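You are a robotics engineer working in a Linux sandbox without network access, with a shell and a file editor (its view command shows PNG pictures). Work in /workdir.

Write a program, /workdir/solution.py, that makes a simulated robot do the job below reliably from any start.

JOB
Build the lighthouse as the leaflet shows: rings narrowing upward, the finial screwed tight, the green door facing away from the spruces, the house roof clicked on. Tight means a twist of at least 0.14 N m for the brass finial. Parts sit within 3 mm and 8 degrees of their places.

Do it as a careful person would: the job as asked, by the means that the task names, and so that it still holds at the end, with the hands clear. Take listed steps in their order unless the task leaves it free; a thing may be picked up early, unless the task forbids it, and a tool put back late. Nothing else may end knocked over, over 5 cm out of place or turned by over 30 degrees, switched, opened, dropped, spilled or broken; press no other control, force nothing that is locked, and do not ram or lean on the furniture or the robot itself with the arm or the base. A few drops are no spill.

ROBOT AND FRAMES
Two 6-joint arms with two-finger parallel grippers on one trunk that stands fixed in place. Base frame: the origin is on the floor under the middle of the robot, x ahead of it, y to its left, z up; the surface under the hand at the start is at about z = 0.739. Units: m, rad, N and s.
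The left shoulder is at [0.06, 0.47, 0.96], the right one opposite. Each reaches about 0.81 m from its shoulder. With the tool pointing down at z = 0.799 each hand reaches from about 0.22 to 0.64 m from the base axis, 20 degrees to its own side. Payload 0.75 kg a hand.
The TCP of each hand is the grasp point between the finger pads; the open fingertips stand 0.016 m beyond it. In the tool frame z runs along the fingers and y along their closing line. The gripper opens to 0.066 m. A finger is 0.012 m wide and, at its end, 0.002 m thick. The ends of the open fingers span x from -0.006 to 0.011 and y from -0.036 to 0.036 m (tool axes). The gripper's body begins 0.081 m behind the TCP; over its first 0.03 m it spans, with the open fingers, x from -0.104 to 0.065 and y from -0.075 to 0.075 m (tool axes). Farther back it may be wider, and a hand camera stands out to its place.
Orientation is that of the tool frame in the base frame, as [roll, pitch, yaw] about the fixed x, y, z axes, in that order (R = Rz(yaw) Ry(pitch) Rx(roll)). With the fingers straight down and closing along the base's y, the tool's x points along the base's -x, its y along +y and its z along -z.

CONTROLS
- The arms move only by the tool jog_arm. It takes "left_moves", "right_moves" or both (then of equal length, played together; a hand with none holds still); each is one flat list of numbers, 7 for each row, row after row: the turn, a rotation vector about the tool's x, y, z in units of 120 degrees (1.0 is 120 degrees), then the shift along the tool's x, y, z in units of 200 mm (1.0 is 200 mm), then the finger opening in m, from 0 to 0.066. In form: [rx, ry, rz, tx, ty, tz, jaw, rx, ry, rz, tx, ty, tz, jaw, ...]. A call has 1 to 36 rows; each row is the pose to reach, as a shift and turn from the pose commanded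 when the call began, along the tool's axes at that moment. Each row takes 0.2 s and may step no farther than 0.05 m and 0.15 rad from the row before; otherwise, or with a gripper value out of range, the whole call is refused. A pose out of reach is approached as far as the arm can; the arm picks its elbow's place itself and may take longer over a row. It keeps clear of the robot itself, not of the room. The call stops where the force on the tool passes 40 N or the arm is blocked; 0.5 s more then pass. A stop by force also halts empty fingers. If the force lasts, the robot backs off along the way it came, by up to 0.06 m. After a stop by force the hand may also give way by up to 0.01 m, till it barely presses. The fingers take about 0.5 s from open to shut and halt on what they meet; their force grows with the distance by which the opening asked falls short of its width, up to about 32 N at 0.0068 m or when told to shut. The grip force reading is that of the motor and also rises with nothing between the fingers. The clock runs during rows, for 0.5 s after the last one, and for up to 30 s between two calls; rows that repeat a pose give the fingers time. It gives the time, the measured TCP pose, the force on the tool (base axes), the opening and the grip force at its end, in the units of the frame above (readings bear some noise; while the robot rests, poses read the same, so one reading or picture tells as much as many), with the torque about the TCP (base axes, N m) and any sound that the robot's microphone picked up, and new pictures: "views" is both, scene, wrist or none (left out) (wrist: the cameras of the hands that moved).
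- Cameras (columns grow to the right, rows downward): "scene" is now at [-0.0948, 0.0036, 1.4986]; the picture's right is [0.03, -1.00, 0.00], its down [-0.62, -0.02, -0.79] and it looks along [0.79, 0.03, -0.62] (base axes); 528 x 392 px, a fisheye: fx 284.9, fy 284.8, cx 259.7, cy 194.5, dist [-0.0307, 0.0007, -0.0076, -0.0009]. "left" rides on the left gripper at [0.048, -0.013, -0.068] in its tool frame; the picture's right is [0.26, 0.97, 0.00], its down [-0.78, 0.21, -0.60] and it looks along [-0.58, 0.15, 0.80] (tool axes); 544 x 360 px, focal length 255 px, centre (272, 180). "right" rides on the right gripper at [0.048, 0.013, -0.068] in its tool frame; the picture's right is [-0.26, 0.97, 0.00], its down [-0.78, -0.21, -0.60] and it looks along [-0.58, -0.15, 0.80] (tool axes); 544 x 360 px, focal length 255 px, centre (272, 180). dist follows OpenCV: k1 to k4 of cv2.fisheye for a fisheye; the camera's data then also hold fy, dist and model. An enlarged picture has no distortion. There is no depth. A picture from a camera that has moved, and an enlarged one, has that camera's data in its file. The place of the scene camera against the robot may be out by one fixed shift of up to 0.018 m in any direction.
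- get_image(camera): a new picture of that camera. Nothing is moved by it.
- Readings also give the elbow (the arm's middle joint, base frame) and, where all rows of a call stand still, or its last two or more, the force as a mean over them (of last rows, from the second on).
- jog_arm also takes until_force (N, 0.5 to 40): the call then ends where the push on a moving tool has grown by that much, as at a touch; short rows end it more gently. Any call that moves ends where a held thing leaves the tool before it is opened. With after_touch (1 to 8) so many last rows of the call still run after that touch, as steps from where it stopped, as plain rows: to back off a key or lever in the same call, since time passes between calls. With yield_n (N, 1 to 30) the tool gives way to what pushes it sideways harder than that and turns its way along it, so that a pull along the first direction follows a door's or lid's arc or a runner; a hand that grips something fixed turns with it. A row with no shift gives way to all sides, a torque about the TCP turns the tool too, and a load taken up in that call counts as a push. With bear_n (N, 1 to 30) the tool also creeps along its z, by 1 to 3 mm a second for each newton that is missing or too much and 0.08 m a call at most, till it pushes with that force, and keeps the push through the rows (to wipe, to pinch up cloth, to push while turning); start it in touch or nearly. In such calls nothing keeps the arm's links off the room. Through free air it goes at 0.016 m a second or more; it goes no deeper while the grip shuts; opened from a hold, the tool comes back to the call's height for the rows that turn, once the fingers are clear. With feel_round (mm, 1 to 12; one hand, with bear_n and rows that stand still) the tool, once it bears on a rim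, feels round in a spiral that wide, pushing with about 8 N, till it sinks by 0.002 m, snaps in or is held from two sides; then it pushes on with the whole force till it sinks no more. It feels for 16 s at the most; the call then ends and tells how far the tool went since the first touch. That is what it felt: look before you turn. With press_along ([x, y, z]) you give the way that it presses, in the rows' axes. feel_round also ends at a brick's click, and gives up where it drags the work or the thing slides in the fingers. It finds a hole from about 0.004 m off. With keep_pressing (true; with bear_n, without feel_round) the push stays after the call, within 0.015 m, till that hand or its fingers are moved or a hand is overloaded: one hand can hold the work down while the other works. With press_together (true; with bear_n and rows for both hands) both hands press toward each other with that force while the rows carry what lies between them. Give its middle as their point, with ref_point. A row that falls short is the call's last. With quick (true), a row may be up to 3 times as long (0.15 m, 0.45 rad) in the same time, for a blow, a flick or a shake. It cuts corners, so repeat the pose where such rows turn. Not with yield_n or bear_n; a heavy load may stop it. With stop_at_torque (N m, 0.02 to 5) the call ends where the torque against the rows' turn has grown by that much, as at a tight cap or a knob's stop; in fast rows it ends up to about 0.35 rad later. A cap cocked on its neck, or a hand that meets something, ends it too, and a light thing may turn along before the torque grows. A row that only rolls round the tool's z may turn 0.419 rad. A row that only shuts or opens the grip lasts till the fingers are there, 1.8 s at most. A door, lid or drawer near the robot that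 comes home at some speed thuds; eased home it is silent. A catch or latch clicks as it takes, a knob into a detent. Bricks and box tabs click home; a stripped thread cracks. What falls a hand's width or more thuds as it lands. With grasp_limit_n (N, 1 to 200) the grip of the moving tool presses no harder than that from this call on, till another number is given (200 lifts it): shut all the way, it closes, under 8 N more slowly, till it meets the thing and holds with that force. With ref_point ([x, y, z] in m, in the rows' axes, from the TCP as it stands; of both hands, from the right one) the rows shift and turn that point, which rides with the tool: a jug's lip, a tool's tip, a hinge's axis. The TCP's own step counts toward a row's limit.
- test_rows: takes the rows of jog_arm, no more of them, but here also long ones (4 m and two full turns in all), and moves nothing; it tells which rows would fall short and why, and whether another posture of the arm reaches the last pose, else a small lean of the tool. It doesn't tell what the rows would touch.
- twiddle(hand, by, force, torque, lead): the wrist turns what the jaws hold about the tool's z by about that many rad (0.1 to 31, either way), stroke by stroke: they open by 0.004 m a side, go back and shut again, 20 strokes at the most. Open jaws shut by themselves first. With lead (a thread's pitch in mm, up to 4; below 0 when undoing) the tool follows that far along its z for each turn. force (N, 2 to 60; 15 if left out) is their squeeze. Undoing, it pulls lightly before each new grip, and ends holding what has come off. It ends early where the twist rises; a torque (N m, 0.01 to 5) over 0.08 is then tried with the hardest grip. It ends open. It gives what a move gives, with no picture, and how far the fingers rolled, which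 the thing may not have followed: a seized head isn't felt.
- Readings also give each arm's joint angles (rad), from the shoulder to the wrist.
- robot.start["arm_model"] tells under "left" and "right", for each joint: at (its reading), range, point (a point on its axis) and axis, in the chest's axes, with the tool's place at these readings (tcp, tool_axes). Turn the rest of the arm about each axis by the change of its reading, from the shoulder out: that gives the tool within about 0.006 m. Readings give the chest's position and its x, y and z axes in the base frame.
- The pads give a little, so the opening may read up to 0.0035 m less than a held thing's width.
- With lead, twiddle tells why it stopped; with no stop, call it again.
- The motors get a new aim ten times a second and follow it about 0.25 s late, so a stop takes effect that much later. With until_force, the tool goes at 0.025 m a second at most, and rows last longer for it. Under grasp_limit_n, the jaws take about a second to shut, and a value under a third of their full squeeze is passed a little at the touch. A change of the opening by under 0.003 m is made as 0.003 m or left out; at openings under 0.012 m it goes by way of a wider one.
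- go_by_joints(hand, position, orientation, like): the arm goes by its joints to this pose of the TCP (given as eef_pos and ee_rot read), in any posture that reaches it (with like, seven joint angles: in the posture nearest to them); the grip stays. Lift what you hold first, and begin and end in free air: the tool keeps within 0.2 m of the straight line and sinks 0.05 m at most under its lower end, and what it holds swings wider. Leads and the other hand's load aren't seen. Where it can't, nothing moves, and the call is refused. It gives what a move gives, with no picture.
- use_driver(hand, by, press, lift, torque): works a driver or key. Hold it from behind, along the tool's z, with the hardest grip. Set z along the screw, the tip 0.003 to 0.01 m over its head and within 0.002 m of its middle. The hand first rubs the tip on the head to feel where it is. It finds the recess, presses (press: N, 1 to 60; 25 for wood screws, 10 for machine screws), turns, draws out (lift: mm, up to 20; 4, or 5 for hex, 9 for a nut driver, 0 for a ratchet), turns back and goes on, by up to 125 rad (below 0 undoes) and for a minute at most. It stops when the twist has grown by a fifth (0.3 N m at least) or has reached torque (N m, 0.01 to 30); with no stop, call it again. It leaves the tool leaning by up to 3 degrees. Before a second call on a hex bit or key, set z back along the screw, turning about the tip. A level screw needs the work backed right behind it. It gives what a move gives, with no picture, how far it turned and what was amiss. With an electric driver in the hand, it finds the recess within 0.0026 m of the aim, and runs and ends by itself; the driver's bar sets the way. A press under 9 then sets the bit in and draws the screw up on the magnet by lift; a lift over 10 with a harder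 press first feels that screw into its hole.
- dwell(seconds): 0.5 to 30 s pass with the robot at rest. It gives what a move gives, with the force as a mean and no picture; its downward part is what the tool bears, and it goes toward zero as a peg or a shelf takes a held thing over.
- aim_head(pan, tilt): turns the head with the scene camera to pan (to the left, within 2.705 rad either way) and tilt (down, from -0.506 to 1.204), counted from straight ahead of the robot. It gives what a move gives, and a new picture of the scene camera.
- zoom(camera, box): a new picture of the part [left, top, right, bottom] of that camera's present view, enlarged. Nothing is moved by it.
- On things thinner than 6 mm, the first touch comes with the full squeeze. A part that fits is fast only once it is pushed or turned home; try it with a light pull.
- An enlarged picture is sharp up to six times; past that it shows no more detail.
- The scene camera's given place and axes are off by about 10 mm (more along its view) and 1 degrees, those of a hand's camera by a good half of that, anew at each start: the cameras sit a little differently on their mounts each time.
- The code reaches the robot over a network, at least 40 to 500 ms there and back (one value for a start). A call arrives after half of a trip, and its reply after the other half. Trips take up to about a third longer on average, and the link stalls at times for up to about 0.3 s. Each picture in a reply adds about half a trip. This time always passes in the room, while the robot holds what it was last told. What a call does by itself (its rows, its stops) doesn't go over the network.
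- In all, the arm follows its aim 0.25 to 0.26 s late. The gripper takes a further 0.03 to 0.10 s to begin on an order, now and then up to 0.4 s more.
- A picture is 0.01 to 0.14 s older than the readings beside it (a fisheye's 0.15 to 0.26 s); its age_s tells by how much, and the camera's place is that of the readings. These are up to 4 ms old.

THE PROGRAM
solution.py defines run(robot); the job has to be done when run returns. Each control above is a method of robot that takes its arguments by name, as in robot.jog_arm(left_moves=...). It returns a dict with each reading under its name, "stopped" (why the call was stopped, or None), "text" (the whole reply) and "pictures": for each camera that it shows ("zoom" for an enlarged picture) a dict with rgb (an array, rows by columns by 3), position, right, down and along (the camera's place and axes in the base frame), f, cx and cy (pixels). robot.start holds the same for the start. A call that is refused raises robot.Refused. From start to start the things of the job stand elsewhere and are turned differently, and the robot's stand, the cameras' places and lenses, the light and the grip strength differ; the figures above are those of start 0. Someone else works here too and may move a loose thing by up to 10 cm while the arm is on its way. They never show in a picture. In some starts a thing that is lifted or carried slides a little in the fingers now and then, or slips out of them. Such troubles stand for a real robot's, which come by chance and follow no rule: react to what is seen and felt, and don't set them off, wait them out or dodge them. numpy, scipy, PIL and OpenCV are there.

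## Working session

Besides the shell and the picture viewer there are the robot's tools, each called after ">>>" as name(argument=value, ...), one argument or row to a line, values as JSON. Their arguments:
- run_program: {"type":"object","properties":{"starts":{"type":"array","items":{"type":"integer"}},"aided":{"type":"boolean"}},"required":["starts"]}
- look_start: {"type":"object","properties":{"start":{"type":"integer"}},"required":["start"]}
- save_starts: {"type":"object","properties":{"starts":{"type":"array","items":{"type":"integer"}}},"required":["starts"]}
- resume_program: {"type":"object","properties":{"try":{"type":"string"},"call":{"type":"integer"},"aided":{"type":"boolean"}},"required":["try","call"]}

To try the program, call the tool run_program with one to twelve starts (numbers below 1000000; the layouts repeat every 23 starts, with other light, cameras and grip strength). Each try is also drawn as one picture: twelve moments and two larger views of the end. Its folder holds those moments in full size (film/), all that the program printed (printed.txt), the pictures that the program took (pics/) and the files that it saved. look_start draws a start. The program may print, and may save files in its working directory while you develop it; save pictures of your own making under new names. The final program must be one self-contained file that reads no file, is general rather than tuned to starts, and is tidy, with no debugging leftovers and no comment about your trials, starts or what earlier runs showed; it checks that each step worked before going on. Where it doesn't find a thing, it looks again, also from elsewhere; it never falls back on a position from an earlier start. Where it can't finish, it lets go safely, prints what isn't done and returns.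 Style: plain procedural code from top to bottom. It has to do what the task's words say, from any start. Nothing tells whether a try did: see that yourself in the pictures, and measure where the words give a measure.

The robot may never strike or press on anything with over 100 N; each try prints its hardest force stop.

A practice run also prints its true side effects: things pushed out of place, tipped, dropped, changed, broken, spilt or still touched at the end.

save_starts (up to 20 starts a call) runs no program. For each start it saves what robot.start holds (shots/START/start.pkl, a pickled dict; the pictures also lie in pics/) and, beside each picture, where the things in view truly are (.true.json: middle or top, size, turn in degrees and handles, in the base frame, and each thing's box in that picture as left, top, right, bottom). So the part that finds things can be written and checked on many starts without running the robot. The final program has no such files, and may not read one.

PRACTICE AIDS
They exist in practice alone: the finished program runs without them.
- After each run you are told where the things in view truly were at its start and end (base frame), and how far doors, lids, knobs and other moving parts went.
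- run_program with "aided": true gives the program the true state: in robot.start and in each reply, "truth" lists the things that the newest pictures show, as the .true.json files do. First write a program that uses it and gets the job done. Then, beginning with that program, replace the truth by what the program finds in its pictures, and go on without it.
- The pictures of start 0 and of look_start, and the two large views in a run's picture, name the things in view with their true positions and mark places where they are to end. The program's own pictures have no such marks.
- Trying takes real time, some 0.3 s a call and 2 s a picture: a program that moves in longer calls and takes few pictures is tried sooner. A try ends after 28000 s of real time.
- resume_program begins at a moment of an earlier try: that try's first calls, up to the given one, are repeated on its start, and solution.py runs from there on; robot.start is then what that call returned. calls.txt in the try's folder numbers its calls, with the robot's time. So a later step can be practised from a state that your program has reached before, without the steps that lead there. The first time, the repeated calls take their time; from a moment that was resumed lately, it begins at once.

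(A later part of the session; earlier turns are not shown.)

```bash
cd /workdir && cat src/25_colour.py src/30_fit.py src/50_survey.py
```

```text
# ---------------------------------------------------------------- colours

# For each paint, the ranges of log(red/green), log(blue/green) and log(brightness/128).
PAINT = np.float32([ranges for _, ranges in sorted({
    RED: [(0.62, 2.6), (-1.5, 0.15), (-1.1, 0.9)],
    GREEN: [(-2.6, -0.65), (-1.0, -0.38), (-0.8, 0.8)],
    BRASS: [(0.03, 0.42), (-3.0, -0.5), (-1.1, 0.6)],
    AMBER: [(0.03, 0.42), (-3.4, -0.3), (-0.3, 0.9)],
    BRICK: [(0.3, 0.68), (-1.2, -0.23), (-1.0, 0.6)],
    WOOD: [(0.05, 0.35), (-0.9, -0.18), (-1.0, 0.6)],
    BARK: [(0.25, 0.75), (-1.0, -0.2), (-1.4, 0.1)],
    WHITE: [(-0.07, 0.05), (-0.07, 0.04), (-0.25, 0.9)],
    GREY: [(-0.11, 0.0), (-0.01, 0.08), (-0.9, 0.45)],
    BLACK: [(-0.15, 0.06), (-0.06, 0.09), (-3.0, -0.15)],
    STONE: [(0.0, 0.1), (-0.11, -0.02), (0.1, 0.8)],
    SHADE: [(-0.12, 0.2), (-0.2, 0.12), (-1.3, 0.0)],
    MAT: [(-0.45, -0.19), (-0.24, -0.05), (-0.4, 0.5)],
    DARK: [(-1.2, 0.6), (-0.6, 0.7), (-3.0, -0.55)],
    WIRE: [(-1.2, 0.6), (-0.6, 0.7), (-3.0, -0.3)],
}.items())])
STONE_COLOUR = np.array([205, 195, 182])


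def tone(rgb):
    r, g, b = np.moveaxis(np.log(rgb + np.float32(8)), -1, 0)
    return r - g, b - g, np.maximum(np.maximum(r, g), b) - np.float32(np.log(136))


def likeness(tones, paint):
    """From 0 to 1, how well tones go with a paint; where they are very bright, a sheen may make it paler."""
    pale = np.clip(1.4 - 1.6 * tones[2], 0.5, 1)
    low, high = PAINT[paint, :, 0], PAINT[paint, :, 1]
    red, blue, light = (t - np.clip(t, np.minimum(low[..., k], low[..., k] * pale), np.maximum(high[..., k], high[..., k] * pale))
                        for k, t in enumerate(tones))
    d = (red ** 2 + blue ** 2) / (0.03 + 0.02 * np.exp(-1.5 * tones[2])) ** 2 + (light / 0.2) ** 2
    return 1 / (1 + d * np.sqrt(d))


def prepare(picture, gain=1):
    """A picture made ready for fitting, with the camera's pose as the robot gives it."""
    u, _, v = np.linalg.svd(np.column_stack([picture['right'], picture['down'], picture['along']]))
    return dict(rgb=cv2.GaussianBlur(picture['rgb'] * np.float32(gain) * np.ones(3, np.float32), (0, 0), 0.6), f=picture['f'],
                centre=np.array([picture['cx'], picture['cy']]) - 0.5, given=pose(u @ v, picture['position']))


# ---------------------------------------------------------------- fitting shapes to pictures


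def pixels(pic, points):
    """Columns and rows of points given in the camera's frame."""
    return points[..., :2] / np.maximum(points[..., 2:], 1e-4) * pic['f'] + pic['centre']


def inside(pic, uv, margin=2):
    h, w = pic['rgb'].shape[:2]
    return (uv[..., 0] > margin) & (uv[..., 1] > margin) & (uv[..., 0] < w - 1 - margin) & (uv[..., 1] < h - 1 - margin)


def sample(image, uv):
    uv = np.ascontiguousarray(uv, np.float32)
    return cv2.remap(image, uv, None, cv2.INTER_LINEAR, borderMode=cv2.BORDER_REPLICATE)


def cross(a, b):
    return a[..., [1, 2, 0]] * b[..., [2, 0, 1]] - a[..., [2, 0, 1]] * b[..., [1, 2, 0]]


def hidden(points, mesh, T):
    """Which points (camera frame) have some thickness of the mesh at T in front of them."""
    V = apply(T, mesh['V'])
    flat, spots = V[:, :2] / np.maximum(V[:, 2:], 1e-4), points[:, :2] / points[:, 2:]
    near = ((spots >= flat.min(0)) & (spots <= flat.max(0))).all(1) & (points[:, 2] > V[:, 2].min())
    if not near.any():
        return near
    corners = flat[mesh['F']]
    A = V[mesh['F'][((corners.max(1) >= spots[near].min(0)) & (corners.min(1) <= spots[near].max(0))).all(1)]]
    planes = cross(A, np.roll(A, -1, axis=1))
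    volume = (planes[:, 0] * A[:, 2]).sum(1)
    p = points[near] + 1e-7 * np.array([0.7, 1.3, 0])
    s = [(planes[:, k] * np.sign(volume)[:, None]) @ p.T for k in range(3)]
    face, point = np.nonzero((s[0] > 0) & (s[1] > 0) & (s[2] > 0))
    share = np.abs(volume[face]) / (s[0][face, point] + s[1][face, point] + s[2][face, point])
    depth = np.bincount(point, -np.sign(volume[face]) * np.maximum(1 - share, 0), len(p)) * norm(p, axis=1)
    near[near] = depth > 0.4 * MM
    return near


def outline(pic, mesh, T, others=(), count=250):
    """Points along the visible contours and creases of a mesh, with their normals in the picture."""
    V = apply(T, mesh['V'])
    facing = -(unit(mesh['N'] @ T[:3, :3].T) * unit(V[mesh['F'][:, 0]])).sum(1)[mesh['sides']]
    contour = facing.prod(1) < 0
    ids = np.flatnonzero((contour | (mesh['sharp'] & (facing.min(1) > 0.1))) & (V[mesh['edges'], 2].min(1) > 0.01))
    ends = pixels(pic, V[mesh['edges'][ids]])
    run = np.concatenate([[0], np.cumsum(norm(ends[:, 1] - ends[:, 0], axis=1))])
    at = np.arange(0.7, run[-1], max(2.0, run[-1] / 5000))
    k = np.searchsorted(run, at) - 1
    t = (at - run[k]) / (run[k + 1] - run[k])
    shown = np.flatnonzero(inside(pic, ends[k, 0] + t[:, None] * (ends[k, 1] - ends[k, 0])))
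    stride = len(shown) // (2 * count) + 1
    k, t = k[shown[::stride]], t[shown[::stride]]
    a, b = mesh['edges'][ids[k]].T
    t = t * V[a, 2] / (t * V[a, 2] + (1 - t) * V[b, 2])
    points = mesh['V'][a] + t[:, None] * (mesh['V'][b] - mesh['V'][a])
    wire = mesh['paint'][mesh['sides'][ids[k], 0]] == WIRE  # a wire has two contours, and does not show before its own part
    seen = ~hidden(apply(T, points) * (1 + wire[:, None]), mesh, T) & ~(wire & (np.arange(len(k)) % 2 > 0))
    whole = max(seen.sum(), 1) * len(at) / max(len(shown), 1)
    for other, U in others:
        seen[seen] = ~hidden(apply(T, points[seen]), other, U)
    k, t, points = k[seen], t[seen], points[seen]
    e = ids[k]
    front = facing[e].argmax(1)
    face, back = mesh['sides'][e, front], mesh['sides'][e, 1 - front]
    uv = pixels(pic, apply(T, points))
    normal = unit(ends[k, 1] - ends[k, 0]) @ [[0, 1], [-1, 0]]
    inward = pixels(pic, apply(T, points * 0.99 + 0.01 * mesh['V'][mesh['F'][face]].mean(1))) - uv
    normal *= np.where((normal * inward).sum(1) > 0, -1, 1)[:, None]
    return dict(points=points, uv=uv, normal=normal, edge=e, t=t, inner=mesh['paint'][face],
                outer=np.where(contour[e], -1, mesh['paint'][back]), spacing=stride * max(2.0, run[-1] / 5000),
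                pixel=np.abs(V[:, 2].mean()) / pic['f'], share=len(k) / max(whole, 1))


def edge_worth(line, before, after):
    """How well the colours on the two sides of edges go with an outline's paints."""
    inner, outer = line['inner'][:, None], line['outer'][:, None]
    beyond = likeness(tone(after), np.where(outer < 0, inner, outer))
    worth = (0.04 + 0.96 * likeness(tone(before), inner)) * np.where(outer < 0, 1 - 0.6 * beyond, 0.1 + 0.9 * beyond)
    return np.where(inner == WIRE, 1, worth)


def edge_strength(line, before, at, after):
    """The step in colour across edges, which counts more in the dark; for wires, how much darker they are than both sides."""
    dip, step, light = (v @ np.ones(3, np.float32) for v in (np.minimum(before, after) - at, (after - before) ** 2, before + after))
    return np.where(line['inner'][:, None] == WIRE, np.maximum(dip, 0), np.sqrt(step)) / np.minimum(0.25 + light / 800, 1)


def find_edges(pic, line, reach):
    """For each outline point, the offsets and worths of the three likeliest edges along its normal."""
    steps = np.arange(-int(reach) - 2, int(reach) + 3)
    normal = line['normal'][:, None]
    rays, along = line['uv'][:, None] + steps[:, None] * normal, normal @ [[0, 1], [-1, 0]]
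    span = np.where(line['inner'] == WIRE, max(2.0, 1.4 * MM / line['pixel']), 1)[:, None, None]
    colours = [sum(sample(pic['rgb'], rays + k * span * normal + j * along) for j in (-1, 0, 1)) / 3 for k in range(-2, 3)]
    strength = edge_strength(line, *colours[1:4])
    left, mid, right = strength[:, :-2], strength[:, 1:-1], strength[:, 2:]
    worth = (mid >= left) * (mid > right) * mid ** 2 / (mid ** 2 + 20 ** 2) * edge_worth(line, colours[0], colours[4])[:, 1:-1]
    offset = steps[1:-1] + np.clip((right - left) / np.maximum(4 * mid - 2 * left - 2 * right, 1e-6), -0.5, 0.5)
    best = np.argsort(-worth, axis=1)[:, :3]
    return np.take_along_axis(offset, best, 1), np.take_along_axis(worth, best, 1)


def match(sight, T, slack):
    """Distances (px) from the outline at T to the edges found, their weights, and their slopes against T."""
    pic, line = sight['pic'], sight['line']
    P = apply(T, line['points'])
    gaps = sight['offset'] - ((pixels(pic, P) - line['uv']) * line['normal']).sum(1)[:, None]
    noise = np.hypot(0.5, 0.12 * MM * pic['f'] / P[:, 2])
    chance = sight['worth'] * np.exp(-0.5 * gaps ** 2 / (slack ** 2 + 2 * noise[:, None] ** 2))
    best = chance.argmax(1)
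    gap, chance = gaps[np.arange(len(P)), best], chance.max(1)
    sight['hit'] = chance / (chance + 0.15) * 1.15
    sight['support'] = sight['hit'].mean()
    weight = sight['hit'] / noise ** 2 * min(1, 40 / len(P)) / (1 + 0.2 * slack ** 2)
    pull = np.column_stack([line['normal'], -(line['normal'] * P[:, :2]).sum(1) / P[:, 2]]) * pic['f'] / P[:, 2:]
    slope = pull[:, :, None] * np.column_stack([line['points'], np.ones(len(P))])[:, None]
    return gap, weight, slope.reshape(-1, 12)


def fit(sights, sigma, reaches=(10, 5, 3), x=None):
    """Corrections x, of prior spread sigma, that lay meshes on the edges in their pictures.

    A sight holds pic, mesh, place (x -> pose in the camera's frame) and what may hide the mesh;
    it is given the support that its outline finds. Returns x and its covariance.
    """
    sigma = np.asarray(sigma, float)
    x = np.zeros(len(sigma)) if x is None else np.array(x, float)
    for reach in reaches:
        live = []
        for s in sights:
            T = s['place'](x)
            s['line'], s['support'] = outline(s['pic'], s['mesh'], T, s.get('others', ()), s.get('count', 250)), 0.0
            s['hit'] = np.zeros(len(s['line']['uv']))
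            if len(s['hit']) >= 8:
                s['offset'], s['worth'] = find_edges(s['pic'], s['line'], reach * s.get('wider', 1))
                s['moves'] = np.zeros((12, len(x)))
                for k in s.get('free', range(len(x))):
                    s['moves'][:, k] = (s['place'](x + 1e-6 * (np.arange(len(x)) == k)) - T)[:3].ravel() / 1e-6
                live.append(s)
        for slack in (0.6 * reach, 0.4 * reach, 0.25 * reach, 0.2 * reach):
            H, g = np.diag(sigma ** -2), -x / sigma ** 2
            for s in live:
                gap, weight, slope = match(s, s['place'](x), slack * s.get('wider', 1))
                J = slope @ s['moves']
                H, g = H + J.T @ (J * weight[:, None]), g + J.T @ (gap * weight)
            x = x + np.linalg.solve(H, g)
    return x, inv(H)


def filling(pic, mesh, T, others):
    """How well, from 0 to 1, the colours on the visible faces of a mesh go with their paints, and the area of these."""
    points, face = surface(mesh['V'], mesh['F'], 3.5 * MM)
    P = apply(T, points)
    area = -((mesh['N'][face] @ T[:3, :3].T) * unit(P)).sum(1) * (3.5 * MM) ** 2
    seen = (area > 0) & inside(pic, pixels(pic, P)) & (mesh['paint'][face] != WIRE)
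    for other, U in [(mesh, T), *others]:
        seen[seen] = ~hidden(P[seen], other, U)
    if not seen.any():
        return 1.0, 0.0
    alike = likeness(tone(sample(pic['rgb'], pixels(pic, P[None, seen]))[0]), mesh['paint'][face[seen]])
    return np.average(alike, weights=area[seen]), area[seen].sum()


def slide(pic, mesh, T, reach, depth=0.0, others=(), cells=14):
    """The best score of an outline against edges of its paint, and T moved there, by up to reach across the view and depth along it."""
    line = outline(pic, mesh, T, others, 40)
    if len(line['uv']) < 8:
        return 0.0, T
    P = apply(T, line['points'])
    k = max(1, round(reach / line['pixel'] / cells))
    across, along = (np.arange(-int(r / cell), int(r / cell) + 1) * cell for r, cell in ((reach, k * line['pixel']), (depth, 2 * k * line['pixel'])))
    grid = np.stack(np.meshgrid(across, across, along), -1).reshape(-1, 3)
    moves = grid @ shortest_turn(Z, P.mean(0)).T
    if k not in pic:
        pic[k] = cv2.resize(pic['rgb'], None, fx=1 / k, fy=1 / k, interpolation=cv2.INTER_AREA)
    uv = (pixels(pic, P[:, None] + moves) + 0.5) / k - 0.5
    colours = [sample(pic[k], uv + side * line['normal'][:, None]) for side in (-1.2, 0, 1.2)]
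    step = edge_strength(line, *colours) ** 2
    score = (step / (step + 30 ** 2) * edge_worth(line, colours[0], colours[2])).mean(0)
    score *= 1 - 0.1 * ((grid / [reach, reach, depth + MM]) ** 2).sum(1)
    return score.max(), shifted(T, moves[score.argmax()])


# ---------------------------------------------------------------- the view from the head


def mosaic(tiles, f=1600, size=(2500, 900)):
    """One picture, evenly exposed, out of enlarged pictures that share an axis."""
    rgb, cover = np.zeros(size[::-1] + (3,), np.float32), np.zeros(size[::-1], bool)
    cx, cy = size[0] / 2, size[1] / 2
    for tile in tiles:
        k = f / tile['f']
        A = np.array([[k, 0, cx - 0.5 - k * (tile['cx'] - 0.5)], [0, k, cy - 0.5 - k * (tile['cy'] - 0.5)]])
        part = cv2.warpAffine(tile['rgb'], A, size, flags=cv2.INTER_CUBIC, borderMode=cv2.BORDER_REPLICATE)
        new = cv2.warpAffine(np.full(tile['rgb'].shape[:2], 255, np.uint8), A, size) == 255
        both = new & cover
        gain = np.median((rgb[both] + 1) / (part[both] + 1.0)) if both.any() else 1.0
        rgb[new & ~cover] = part[new & ~cover] * gain
        cover |= new
    return {**tiles[0], 'rgb': rgb, 'f': f, 'cx': cx, 'cy': cy}


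def project(pic, points):
    return pixels(pic, apply(inv(pic['camera']), points))


def on_level(pic, uv, z):
    """Where the rays through pixels meet the level z."""
    rays = np.insert((uv - pic['centre']) / pic['f'], 2, 1, -1) @ pic['camera'][:3, :3].T
    return pic['camera'][:3, 3] + rays * (z - pic['camera'][2, 3]) / rays[..., 2:]


def on_ray(T, camera, z):
    """T moved along its line of sight to the level z."""
    ray = (T - camera)[:3, 3]
    return shifted(T, ray * (z - T[2, 3]) / ray[2])


def top_view(pic, z, cell=3 * MM):
    """The picture laid out on the level z, with x down its rows, and the point of each pixel."""
    points = np.stack(np.meshgrid(np.arange(0.2, 0.85, cell), np.arange(-0.65, 0.65, cell), z, indexing='ij'), -1)[:, :, 0]
    return sample(cv2.blur(pic['rgb'], (3, 3)), project(pic, points)), points


def paint_map(pic, mesh, T, canvas=None):
    """The paint that a mesh at T shows at each pixel; 255 where it shows none."""
    canvas = np.full(pic['rgb'].shape[:2], 255, np.uint8) if canvas is None else canvas
    V = apply(T, mesh['V'])
    front = np.flatnonzero(((mesh['N'] @ T[:3, :3].T) * V[mesh['F'][:, 0]]).sum(1) < 0)
    corners = np.int32(np.clip(pixels(pic, V), -1e4, 1e4) * 16)[mesh['F']]
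    for face in front:
        cv2.fillConvexPoly(canvas, corners[face], int(mesh['paint'][face]), cv2.LINE_8, 4)
    return canvas


def stone_gain(pic, T):
    """The gains that give the ledge, seen at T, its usual colour."""
    return STONE_COLOUR / np.median(pic['rgb'][paint_map(pic, LEDGE, T) == STONE], axis=0)


def find_flat(shown, points, mesh, weights):
    """Rough pose of a flat thing in a top view, from the weight that each of its paints has in shown."""
    above = dict(rgb=np.zeros((129, 129, 3)), f=100 / (3 * MM), centre=np.array([64, 64]))
    shown = np.pad(np.float32(shown), 64)
    best = (-np.inf,)
    for yaw in np.arange(0, 360, 3) * DEG:
        T = scaled(pose(about(2, yaw)), USUAL_SIZE)
        paints = paint_map(above, mesh, pose(np.array([Y, X, -Z]), 100 * Z) @ T)
        around = cv2.dilate(np.uint8(paints != 255), np.ones((7, 7)))
        pattern = np.select([paints == paint for paint in weights], list(weights.values()), -1.0 * around)
        _, score, _, (column, row) = cv2.minMaxLoc(cv2.matchTemplate(shown, np.float32(pattern), cv2.TM_CCORR))
        if score > best[0]:
            best = score, shifted(T, points[row, column])
    return best[1]


def find_ledge(pic, table):
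    view, points = top_view(pic, table + DECK * MM)
    pale = np.log(view.min(2) + 8)
    pale = np.clip((pale - np.median(pale)) / 0.25 - 1, -1, 1)
    return find_flat(pale, points - Z * DECK * MM, LEDGE, {STONE: 1, SHADE: -4})


def find_mats(pic, ledge):
    """Rough poses of the green mats to the left and to the right of the ledge."""
    view, points = top_view(pic, ledge[2, 3] + MAT_THICKNESS * MM)
    green = 2 * likeness(tone(view), MAT) - 1
    return [scaled(find_flat(green * (side * (points[..., 1] - ledge[1, 3]) > 0), points - Z * MAT_THICKNESS * MM, PAD, {MAT: 1}),
                   ledge[2, 2] / USUAL_SIZE) for side in (1, -1)]


def find_leaflet(pic, ledge):
    """The ends of the line on which the leaflet stands: the near edge of the large white patch behind the ledge."""
    red, blue, light = tone(pic['rgb'])
    white = (light > 0.1) & (np.abs(red) < 0.09) & (np.abs(blue + 0.03) < 0.09)
    white &= cv2.erode(paint_map(pic, LEDGE, inv(pic['camera']) @ ledge), np.ones((15, 15))) == 255
    _, labels, stats, _ = cv2.connectedComponentsWithStats(cv2.morphologyEx(np.uint8(white), cv2.MORPH_CLOSE, np.ones((3, 61))))
    card = labels == 1 + stats[1:, cv2.CC_STAT_AREA].argmax()
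    columns = np.flatnonzero(card.any(0))
    foot = on_level(pic, np.stack([columns, len(card) - card[::-1, columns].argmax(0)], 1), ledge[2, 3])
    slope, offset = siegelslopes(foot[::4, 0], foot[::4, 1])
    y = foot[np.abs(foot[:, 0] - offset - slope * foot[:, 1]) < 0.08, 1]
    return np.array([[offset + slope * end, end, ledge[2, 3]] for end in (y.min(), y.max())])


def find_tabletop(pic, leaflet):
    """The pixels of a top view that lie over the table and not behind the leaflet."""
    a, b = leaflet
    view, points = top_view(pic, a[2] + 0.025)
    red, blue, light = tone(view)
    alike = np.uint8(np.hypot(red - np.median(red), blue - np.median(blue)) + (light < -1.5) < 0.15)
    top = cv2.fillConvexPoly(0 * alike, cv2.convexHull(cv2.findNonZero(cv2.erode(alike, np.ones((7, 7))))), 1) > 0
    return top & ((np.cross(points - a, b - a)[..., 2] < 0.02 * norm(b - a)) | (points[..., 1] < a[1]) | (points[..., 1] > b[1]))


def zoom(w, u, v, half=43):
    """An enlarged picture of the scene camera round the direction (u, v, 1), which its fisheye bends."""
    lens = w.lens
    off_axis = max(np.hypot(u, v), 1e-9)
    angle = np.arctan(off_axis)
    bent = angle * np.polyval([*lens['dist'][::-1], 1], angle ** 2) / off_axis * lens['f']
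    half = half / (1 + u * u) * lens['f'] / 285
    centre = np.clip([lens['cx'] + bent * u, lens['cy'] + bent * v], half, np.array(lens['rgb'].shape[1::-1]) - half)
    return w.robot.zoom(camera='scene', box=[int(edge) for edge in (*centre - half, *centre + half)])['pictures']['zoom']


def survey(w):
    """A detailed picture of the whole table."""
    far, near = (0, -0.25, 0.25, -0.5, 0.5), (-0.125, 0.125, -0.375, 0.375, -0.625, 0.625)
    return mosaic([zoom(w, u, -0.125) for u in far] + [zoom(w, u, 0.1) for u in near])


def scene_picture(w, point=None, half=25):
    """What the head sees round a point, or of the whole table."""
    picture = survey(w) if point is None else zoom(w, *pixels(dict(f=1, centre=0), apply(inv(w.head), point)), half)
    return dict(prepare(picture, w.gain), camera=w.head)


def fit_flat(pic, mesh, T, growth=1e-5, others=()):
    """The support that a thing on the table finds near T, and its pose there."""
    sight = dict(pic=pic, mesh=mesh, others=others, place=lambda x: inv(pic['camera']) @ scaled(level_nudge(T, x), 1 + x[3]))
    x = fit([sight], [0.01, 0.01, 0.05, growth], (16, 10, 6, 4))[0]
    return SimpleNamespace(score=sight['support'], T=pic['camera'] @ sight['place'](x))


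def best_of(fits):
    return max(fits, key=lambda found: found.score)


def fit_mat(pic, T):
    return best_of(fit_flat(pic, PAD, T @ pose(about(2, yaw)), 0.004) for yaw in (0, np.pi / 2))


def rides(w, part):
    """Whether a part is on the ledge."""
    return part.T is not None and outside(LEDGE_RIM, apply(inv(w.ledge) @ part.T, [part.middle]))[0] < 0


def watch_ledge(w):
    """Brings the place of the ledge, and of the parts on it, up to date; tells how far it has moved."""
    def tried(T):
        return fit_flat(pic, LEDGE, T, others=[(part.mesh, inv(w.head) @ T @ inv(w.ledge) @ part.T) for part in riders])

    riders = [part for part in w.parts if rides(w, part)]
    pic = scene_picture(w, w.ledge[:3, 3], 55)
    found = tried(w.ledge)
    if found.score < 0.55:
        pic = scene_picture(w)
        guesses = sorted((slide(pic, LEDGE, inv(w.head) @ w.ledge @ pose(about(2, yaw)), 0.15, cells=45)
                          for yaw in np.arange(0, 360, 3) * DEG), key=lambda guess: -guess[0])
        found = best_of([found, *(tried(on_ray(w.head @ T, w.head, w.ledge[2, 3])) for _, T in guesses[:8])])
    change = found.T @ inv(w.ledge)
    moved = norm(apply(found.T - w.ledge, LEDGE['V']), axis=1).max()
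    for part in riders:
        part.T, part.seen = change @ part.T, part.seen if moved < 2 * MM else []
    w.ledge = found.T
    w.furniture = furniture(w)
    return moved


def find_furniture(w, picture):
    """Finds ledge, mats and leaflet as well as the scene camera alone can; returns its picture in true colours."""
    pic = prepare(picture)
    w.head = pic['camera'] = pic['given']
    rough = find_ledge(pic, w.table)
    w.gain = stone_gain(pic, inv(w.head) @ rough)
    pic = dict(prepare(picture, w.gain), camera=w.head)
    w.ledge = fit_flat(pic, LEDGE, rough, 0.04).T
    w.mats = [fit_mat(pic, T).T for T in find_mats(pic, w.ledge)]
    w.leaflet = find_leaflet(pic, w.ledge)
    w.tabletop = find_tabletop(pic, w.leaflet)
    w.furniture = furniture(w)
    return pic
```

```bash
cd /workdir && cat src/52_parts.py src/55_calibrate.py
```

```text
# ---------------------------------------------------------------- finding the parts


def slabs(w):
    """Pose, outline and height of the ledge and the mats."""
    return [(w.ledge, LEDGE_RIM, DECK * MM), *((T, PAD_RIM, MAT_THICKNESS * MM) for T in w.mats)]


def outside(rim, points):
    """How far points lie outside an outline."""
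    return (points[:, :2] @ rim[:, :2].T + rim[:, 2]).max(1)


def grounded(w, part, T, eye):
    """The poses on the line of sight from eye through T at which a part can rest, by how little they cut into things."""
    ray = apply(T, part.middle) - eye
    foot = apply(T, part.shell)[:, 2].min() - w.table
    sinks = {0, part.socket} if T[2, 2] > 0.9 and part.name in PEGGED else {0}
    options = []
    for on, sink in [(None, 0), *itertools.product(range(3), sinks)]:
        level = 0 if on is None else slabs(w)[on][2] * w.size - sink
        U = shifted(T, ray * (level - foot) / ray[2])
        cut = 0
        for k, (slab, rim, top) in enumerate(slabs(w)):
            points = apply(inv(slab) @ U, part.middle[None] if k == on else part.shell)
            beyond = outside(rim, points)
            cut = max(cut, beyond[0] if k == on else np.minimum(-beyond, top - points[:, 2]).max())
        options.append((cut, U))
    goal = goal_of(w, part)
    U = shifted(T, ray * ((goal[:2, 3] - eye[:2]) @ ray[:2] / (ray[:2] @ ray[:2]) - 1))
    if norm(apply(U, part.middle)[:2] - goal[:2, 3]) < 0.6 * part.radius and -0.02 < (U - goal)[2, 3] < entry(w, part) + 0.02:
        options = [option for option in options if not part.on_rod or norm((option[1] - goal)[:2, 3]) > 0.7 * part.radius]
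        options += [(0, shifted(U, ray * (height - (U - goal)[2, 3]) / ray[2])) for height in {0, part.socket, max((U - goal)[2, 3], 0)}]
    options.sort(key=lambda option: option[0])
    return [U for cut, U in options if cut < options[0][0] + 4 * MM]


def screens(w, pic, part, T):
    """What may hide a part near T in a picture, with poses in the camera's frame."""
    eye, C = pic['camera'][:3, 3], inv(pic['camera'])
    ray = unit(apply(T, part.middle) - eye)
    near = [(other.mesh, other.T) for other in w.parts if other is not part and other.T is not None
            and norm(np.cross(apply(other.T, other.middle) - eye, ray)) < 0.07]
    return [*pic.get('screens', []), *((mesh, C @ U) for mesh, U in [(LEDGE, w.ledge), *((PAD, mat) for mat in w.mats), *near])]


def fit_part(w, part, pics, T, tilt, height, reaches=(8, 5, 3), aside=6 * MM):
    """Fits a part to pictures, of which the last is trusted most; tilt, height and aside tell how far T may be off."""
    def moved(x):
        return nudged(T @ pose(p=part.middle), x) @ pose(p=-part.middle)

    sights = [dict(pic=pic, mesh=part.mesh, others=screens(w, pic, part, T), count=120,
                   place=lambda x, C=inv(pic['camera']), earlier=pic is not pics[-1]: C @ shifted(moved(x), earlier * x[6:]))
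              for pic in pics]
    x = fit(sights, [aside, aside, height, tilt, tilt, 0.2] + [2 * MM] * 3, reaches)[0]
    score = 0.8 * part.radius * (T[2, 2] > 0.8)
    for s in sights:
        line, (alike, area) = s['line'], filling(s['pic'], part.mesh, s['place'](x), s['others'])
        score += (s['hit'] - 0.55).sum() * line['spacing'] * line['pixel'] + (alike - 0.9) * area / (5 * MM)
        support = s['support'] * min(1, 3 * line['share']) * min(1, alike / 0.7)
    return SimpleNamespace(T=moved(x), support=support, score=score, sights=sights)


def lookalikes(part, T):
    """T and the poses in which the part has nearly the same outline."""
    turns = CUBE_TURNS if len(part.turns) == 1 else [about(0, 0), about(0, np.pi)]
    return [T @ pose(R, part.middle - R @ part.middle) for R in turns]


def levelled(part, T):
    """T turned onto the nearest face of the part."""
    down = -T[2, :3]
    faces = np.array([-Z, *part.faces]) @ about(2, part.round * np.arctan2(down[1], down[0])).T
    return T @ pose(shortest_turn(faces[np.argmax(faces @ down)], down), part.middle) @ pose(p=-part.middle)


def slid(w, part, pic, T):
    """T moved a little along the table, to where it goes best with a picture."""
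    U = pic['camera'] @ slide(pic, part.mesh, inv(pic['camera']) @ T, 7 * MM, 0, screens(w, pic, part, T), 8)[1]
    return on_ray(U, pic['camera'], T[2, 3])


def refine(w, part, pics, T):
    """The resting pose near T that explains the pictures best; flat on a face, unless it clearly leans."""
    eye = pics[0]['camera'][:3, 3]
    free = best_of(fit_part(w, part, pics, V, 0.15, MM) for U in grounded(w, part, T, eye) for V in (U, slid(w, part, pics[-1], U)))
    free = best_of(fit_part(w, part, pics, V, 0.15, MM) for U in lookalikes(part, free.T) for V in grounded(w, part, U, eye))
    flat = best_of(fit_part(w, part, pics, V, 1e-4, 0.7 * MM) for U in grounded(w, part, levelled(part, free.T), eye)
                   for V in (U, slid(w, part, pics[-1], U)))
    return flat if flat.support > free.support - 0.04 and flat.score > 0.8 * free.score else free


def attitudes(part, effort):
    """Turns to try for a part: upright; then on each of its faces; then any."""
    any_way = [about(2, spin) @ about(1, tilt) @ Z for tilt in np.arange(20, 180, 20) * DEG
               for spin in ([0] if part.round else np.arange(0, 360 / len(part.turns), 45) * DEG)]
    for down in ([-Z], [face for face in part.faces if face[2] > -0.99], any_way)[effort]:
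        count = int(1 + 19 * abs(down[0])) if part.round else (24, 24, 16)[effort]
        for heading in np.arange(count if effort or part.round else count // len(part.turns)) * 2 * np.pi / count:
            yield about(2, heading) @ shortest_turn(down, -Z)


def explained(w, pic):
    """The pixels that show the fingers or known parts, and the paints of the ledge and the leaflet."""
    C = inv(pic['camera'])
    canvas = np.full(pic['rgb'].shape[:2], 255, np.uint8)
    for mesh, T in [*pic.get('screens', []), *((part.mesh, C @ part.T) for part in w.parts if part.T is not None)]:
        paint_map(pic, mesh, T, canvas)
    return canvas != 255, paint_map(pic, LEDGE, C @ w.ledge, paint_map(pic, leaflet_mesh(*w.leaflet), C))


def seeds(w, pic, paint, known, count):
    """Points over the table where a picture shows patches of a paint that nothing known explains."""
    if paint == WIRE:
        shown = np.minimum(cv2.morphologyEx(pic['tone'][2], cv2.MORPH_BLACKHAT, np.ones((7, 7))), 0.6) * 3
    else:
        shown = likeness(pic['tone'], paint) * (1 - (known[1] == STONE) * likeness(pic['tone'], STONE))
    taken = cv2.dilate(np.uint8(known[0] | (known[1] == (SHADE if paint >= WHITE else BRASS))), np.ones((5, 5)))
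    shown, points = top_view({**pic, 'rgb': np.pad((shown * (1 - taken))[3:-3, 3:-3], 3)}, w.table + 0.025)
    blob = (cv2.GaussianBlur(shown, (0, 0), 4 if paint >= WHITE else 2.2) - cv2.GaussianBlur(shown, (0, 0), 16)) * w.tabletop
    out = []
    while len(out) < count and blob.max() > 0.08:
        out.append(points.reshape(-1, 3)[blob.argmax()])
        blob[norm(points - out[-1], axis=2) < 0.024] = 0
    return out


def search(w, part, pic, seed, effort):
    """The likeliest poses of a part round a seed."""
    C, eye = inv(pic['camera']), pic['camera'][:3, 3]
    others = screens(w, pic, part, pose(p=seed))
    others = [other for other in others if hidden(apply(C, seed + 0.02 * np.array([X, -X, Y, -Y])), *other).any()]
    tries = sorted((slide(pic, part.blurred, C @ pose(R, seed - R @ part.middle), 0.01 + part.radius / 2, 0, others, 9)
                    for R in attitudes(part, effort)), key=lambda tried: -tried[0])
    return [fit_part(w, part, [pic], T, 0.2, 2 * MM, (10, 6, 4, 3)) for score, rough in tries[:4 + effort] if score > 0.2
            for T in grounded(w, part, pic['camera'] @ rough, eye)]


def is_new(pic, known, part, T):
    """Whether a fair share of a part at T lies outside the pixels that are known."""
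    return sample(np.float32(known[0]), project(pic, apply(T, part.shell[None] * 0.8 + 0.2 * part.middle))).mean() < 0.6


def was_missed(part, T):
    """Whether a hand has looked for the part at T in vain."""
    return any(norm(apply(T - U, part.middle)) < 0.012 for U in part.missed)


def find_parts(w, pic, wanted=None):
    """Looks in a picture for the parts whose place is unknown, for a wanted one also round its goal; the clearest are taken first."""
    pic['tone'] = tone(pic['rgb'])
    offers = []
    for effort, enough in enumerate((0.8, 0.75, 0.55)):
        missing = {part.name: part for part in w.parts if part.T is None}
        known = explained(w, pic)
        spots = {paint: seeds(w, pic, paint, known, 2 + 2 * sum(paint in part.paints for part in w.parts if part.T is None))
                 for paint in {paint for part in missing.values() for paint in part.paints}}
        offers += [(part.name, found) for part in missing.values() for paint in part.paints for seed in spots[paint]
                   for found in search(w, part, pic, seed, effort)]
        if wanted and wanted.T is None:
            offers += [(wanted.name, found) for height in (0, wanted.socket)
                       for found in search(w, wanted, pic, apply(goal_of(w, wanted), wanted.middle + height * Z), effort)]
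        for name, found in sorted(offers, key=lambda offer: -offer[1].score):
            part = next((part for part in [wanted, *w.parts] if part and part.name == name and part.T is None), None)
            if part and found.support > enough - 0.1 and found.score > 0 and is_new(pic, known, part, found.T):
                found = refine(w, part, [pic], found.T)
                if found.support > max(enough, 0.8 * was_missed(part, found.T)) and is_new(pic, known, part, found.T):
                    part.T, part.seen, part.found, part.effort = found.T, [pic], found, effort
                    known = explained(w, pic)


def review(w, pic):
    """Finds the mats anew if they have moved, and forgets the places of the parts that a picture from the head does not show there."""
    C = inv(w.head)
    things = [(LEDGE, C @ w.ledge), *((part.mesh, C @ part.T) for part in w.parts if part.T is not None)]
    for k, mat in enumerate(w.mats):
        found = fit_flat(pic, PAD, mat, others=things)
        if found.score < 0.6:
            found = best_of([found, fit_mat(pic, find_mats(pic, w.ledge)[k])])
        w.mats[k] = found.T
    w.furniture = furniture(w)
    for part in w.parts:
        if part.T is not None and not (part.done and part.on_rod):
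            found = fit_part(w, part, [pic], part.T, 0.02, MM, (5, 3))
            if found.support < (0.4 if part.done else 0.55) and found.sights[0]['line']['share'] > 0.5:
                part.T, part.done = None, False


# ---------------------------------------------------------------- calibration

LENS_FLAWS = [0.012, 0.008, 0.003]  # spreads of a picture's centre (rad) and scale


def adjusted(camera, x):
    """A camera's pose, nudged by x[:6] and skewed so that it takes in the flaws x[6:9] of its lens."""
    return nudged(camera, x) @ pose(np.eye(3) + np.outer(x[6:9], Z))


def finger_screen(arm, gap):
    return fingers_mesh(gap), inv(arm.mount)


def find_mount(arm, pics):
    """Corrects the place of a hand's camera by where it sees the open fingers."""
    mesh, T = finger_screen(arm, WIDE)
    given = arm.mount
    shift = np.median([(inv(slide(dict(pic), mesh, T, 16 * MM, 32 * MM)[1]) - given)[:3, 3] for pic in pics[::4]], axis=0)
    sights = [dict(pic=pic, mesh=mesh, count=60, place=lambda x: inv(nudged(given, x))) for pic in pics]
    arm.mount = nudged(given, fit(sights, [6 * MM] * 3 + [0.006] * 3, (12, 8, 5, 3), [*shift, 0, 0, 0])[0])


def calibrate(w, rounds):
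    """Makes the cameras, the arms' flaws and the places of ledge and mats agree with all pictures.

    rounds holds, for each hand, where the ledge stood and the pictures taken by head and hand meanwhile.
    """
    spreads = dict(height=[0.012], size=[0.03], things=[0.02, 0.02, 0.05] * 4, scene=[0.015] * 6 + LENS_FLAWS,
                   **{hand: [2 * MM] * 3 + [0.01] * 3 + LENS_FLAWS + list(FLAWS) for hand in HANDS})
    sigma = np.concatenate(list(spreads.values()))
    at = dict(zip(spreads, np.split(np.arange(len(sigma)), np.cumsum([len(v) for v in spreads.values()]))))
    things = [*w.mats, *(ledge for ledge, _ in rounds)]

    def thing(k, x):
        return scaled(shifted(level_nudge(things[k], x[at['things']][3 * k:]), Z * x[0]), 1 + x[1])

    def mount(hand, x):
        return adjusted(w.arms[hand].mount, x[at[hand]])

    def camera(pic, x):
        if 'hand' not in pic:
            return adjusted(w.head, x[at['scene']])
        return true_pose(pic['hand'], pic['angles'], x[at[pic['hand']]][9:]) @ mount(pic['hand'], x)

    sights = []
    for ledge, (_, pics) in enumerate(rounds, 2):
        for pic in pics:
            own, screens = at[pic.get('hand', 'scene')], []
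            if 'hand' in pic:
                screens = [finger_screen(w.arms[pic['hand']], pic['gap'])]
                sights.append(dict(pic=pic, mesh=screens[0][0], free=own[:9], count=60,
                                   place=lambda x, pic=pic: inv(mount(pic['hand'], x))))
            for k, mesh in ((0, PAD), (1, PAD), (ledge, LEDGE), (ledge, MAST)):
                sights.append(dict(pic=pic, mesh=mesh, others=screens, free=[0, 1, *at['things'][3 * k:3 * k + 3], *own],
                                   count=250 if mesh is LEDGE else 100,
                                   place=lambda x, pic=pic, k=k: inv(camera(pic, x)) @ thing(k, x)))
    x = fit(sights, sigma, (44, 28, 16, 10, 6, 4, 3))[0]
    w.mats, w.ledge, w.head = [thing(0, x), thing(1, x)], thing(3, x), adjusted(w.head, x[at['scene']])
    w.size, w.table = w.ledge[2, 2], w.ledge[2, 3]
    for hand, arm in w.arms.items():
        arm.flaws, arm.mount = x[at[hand]][9:], mount(hand, x)
    return [s['support'] for s in sights if s['mesh'] is LEDGE]


def view_poses(w, room, arm, point, distance, margin):
    """Joint angles, with margin to spare all round, from which a hand's camera sees point past the fingers."""
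    bearing = np.arctan2(*(point - SHOULDER[arm.hand])[1::-1])
    heading, lean, roll = np.array(list(itertools.product((-40, 0, 40), (0, 25, 50), (0, -45, 45, -90, 90, -150, 150)))).T * DEG
    T = tool(point, bearing + heading, lean, roll)
    T = shifted(T, -T[:, :3, :3] @ apply(arm.mount, distance * unit(Z - 0.25 * Y)))
    q = joints_for(arm.hand, T)
    q = q[(leeway(q) > 0.1) & (T[:, 2, 3] > w.table + 0.11 + margin)]
    return q[clearance(w, room, arm.hand, q, WIDE, enough=margin) >= margin]


def hand_picture(w, arm):
    picture = w.robot.get_image(camera=arm.hand)['pictures'][arm.hand]
    return dict(prepare(picture, arm.gain), hand=arm.hand, angles=arm.angles, gap=arm.gap, camera=arm.tcp @ arm.mount,
                screens=[finger_screen(arm, arm.gap)])


def look_round(w, arm):
    """Pictures of the ledge and of the arm's own mat, from postures that differ as much as they can, well away from the rod."""
    berth = lathe([(0, 0), (100, 0), (100, ROD_TOP), (0, ROD_TOP)], BRASS, ROD)
    room = cKDTree(np.concatenate([w.furniture, apply(w.ledge, shell(berth['V'], 5 * MM))]))
    shots = []
    for T, count in ((w.ledge, 8), (w.mats[HANDS.index(arm.hand)], 4)):
        options = np.concatenate([view_poses(w, room, arm, T[:3, 3], distance, 0.045) for distance in (0.24, 0.31, 0.38)])
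        chosen = [options[0]]
        while len(chosen) < count:
            chosen.append(options[norm((options[:, None] - chosen) * [3, 2, 2, 1, 1, 0.5], axis=2).min(1).argmax()])
        for q in sorted(chosen, key=lambda q: q[5], reverse=bool(shots)):
            travel(w, arm, q, room)
            shots.append(hand_picture(w, arm))
    park(w, arm)
    return shots


def get_bearings(w):
    """Surveys the table and calibrates both arms against it."""
    for arm in w.arms.values():
        park(w, arm)
    w.robot.aim_head(pan=0.0, tilt=0.9)
    note(w, w.robot.dwell(seconds=1.0))
    scene, rounds = find_furniture(w, survey(w)), []
    for arm in w.arms.values():
        shots = look_round(w, arm)
        while watch_ledge(w) > 3 * MM:
            scene = find_furniture(w, survey(w))
            shots = look_round(w, arm)
        find_mount(arm, shots)
        gain = np.median([stone_gain(pic, inv(pic['camera']) @ w.ledge) for pic in shots[:8]], axis=0)
        arm.gain = gain / gain[1]
        rounds.append((w.ledge, [scene, *(dict(pic, rgb=pic['rgb'] * np.float32(arm.gain)) for pic in shots)]))
    w.supports = calibrate(w, rounds)
    scene = scene_picture(w)
    w.leaflet = find_leaflet(scene, w.ledge)
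    w.tabletop = find_tabletop(scene, w.leaflet)
    w.furniture = furniture(w)
    w.parts = new_kit(w.size)
    find_parts(w, scene)
```

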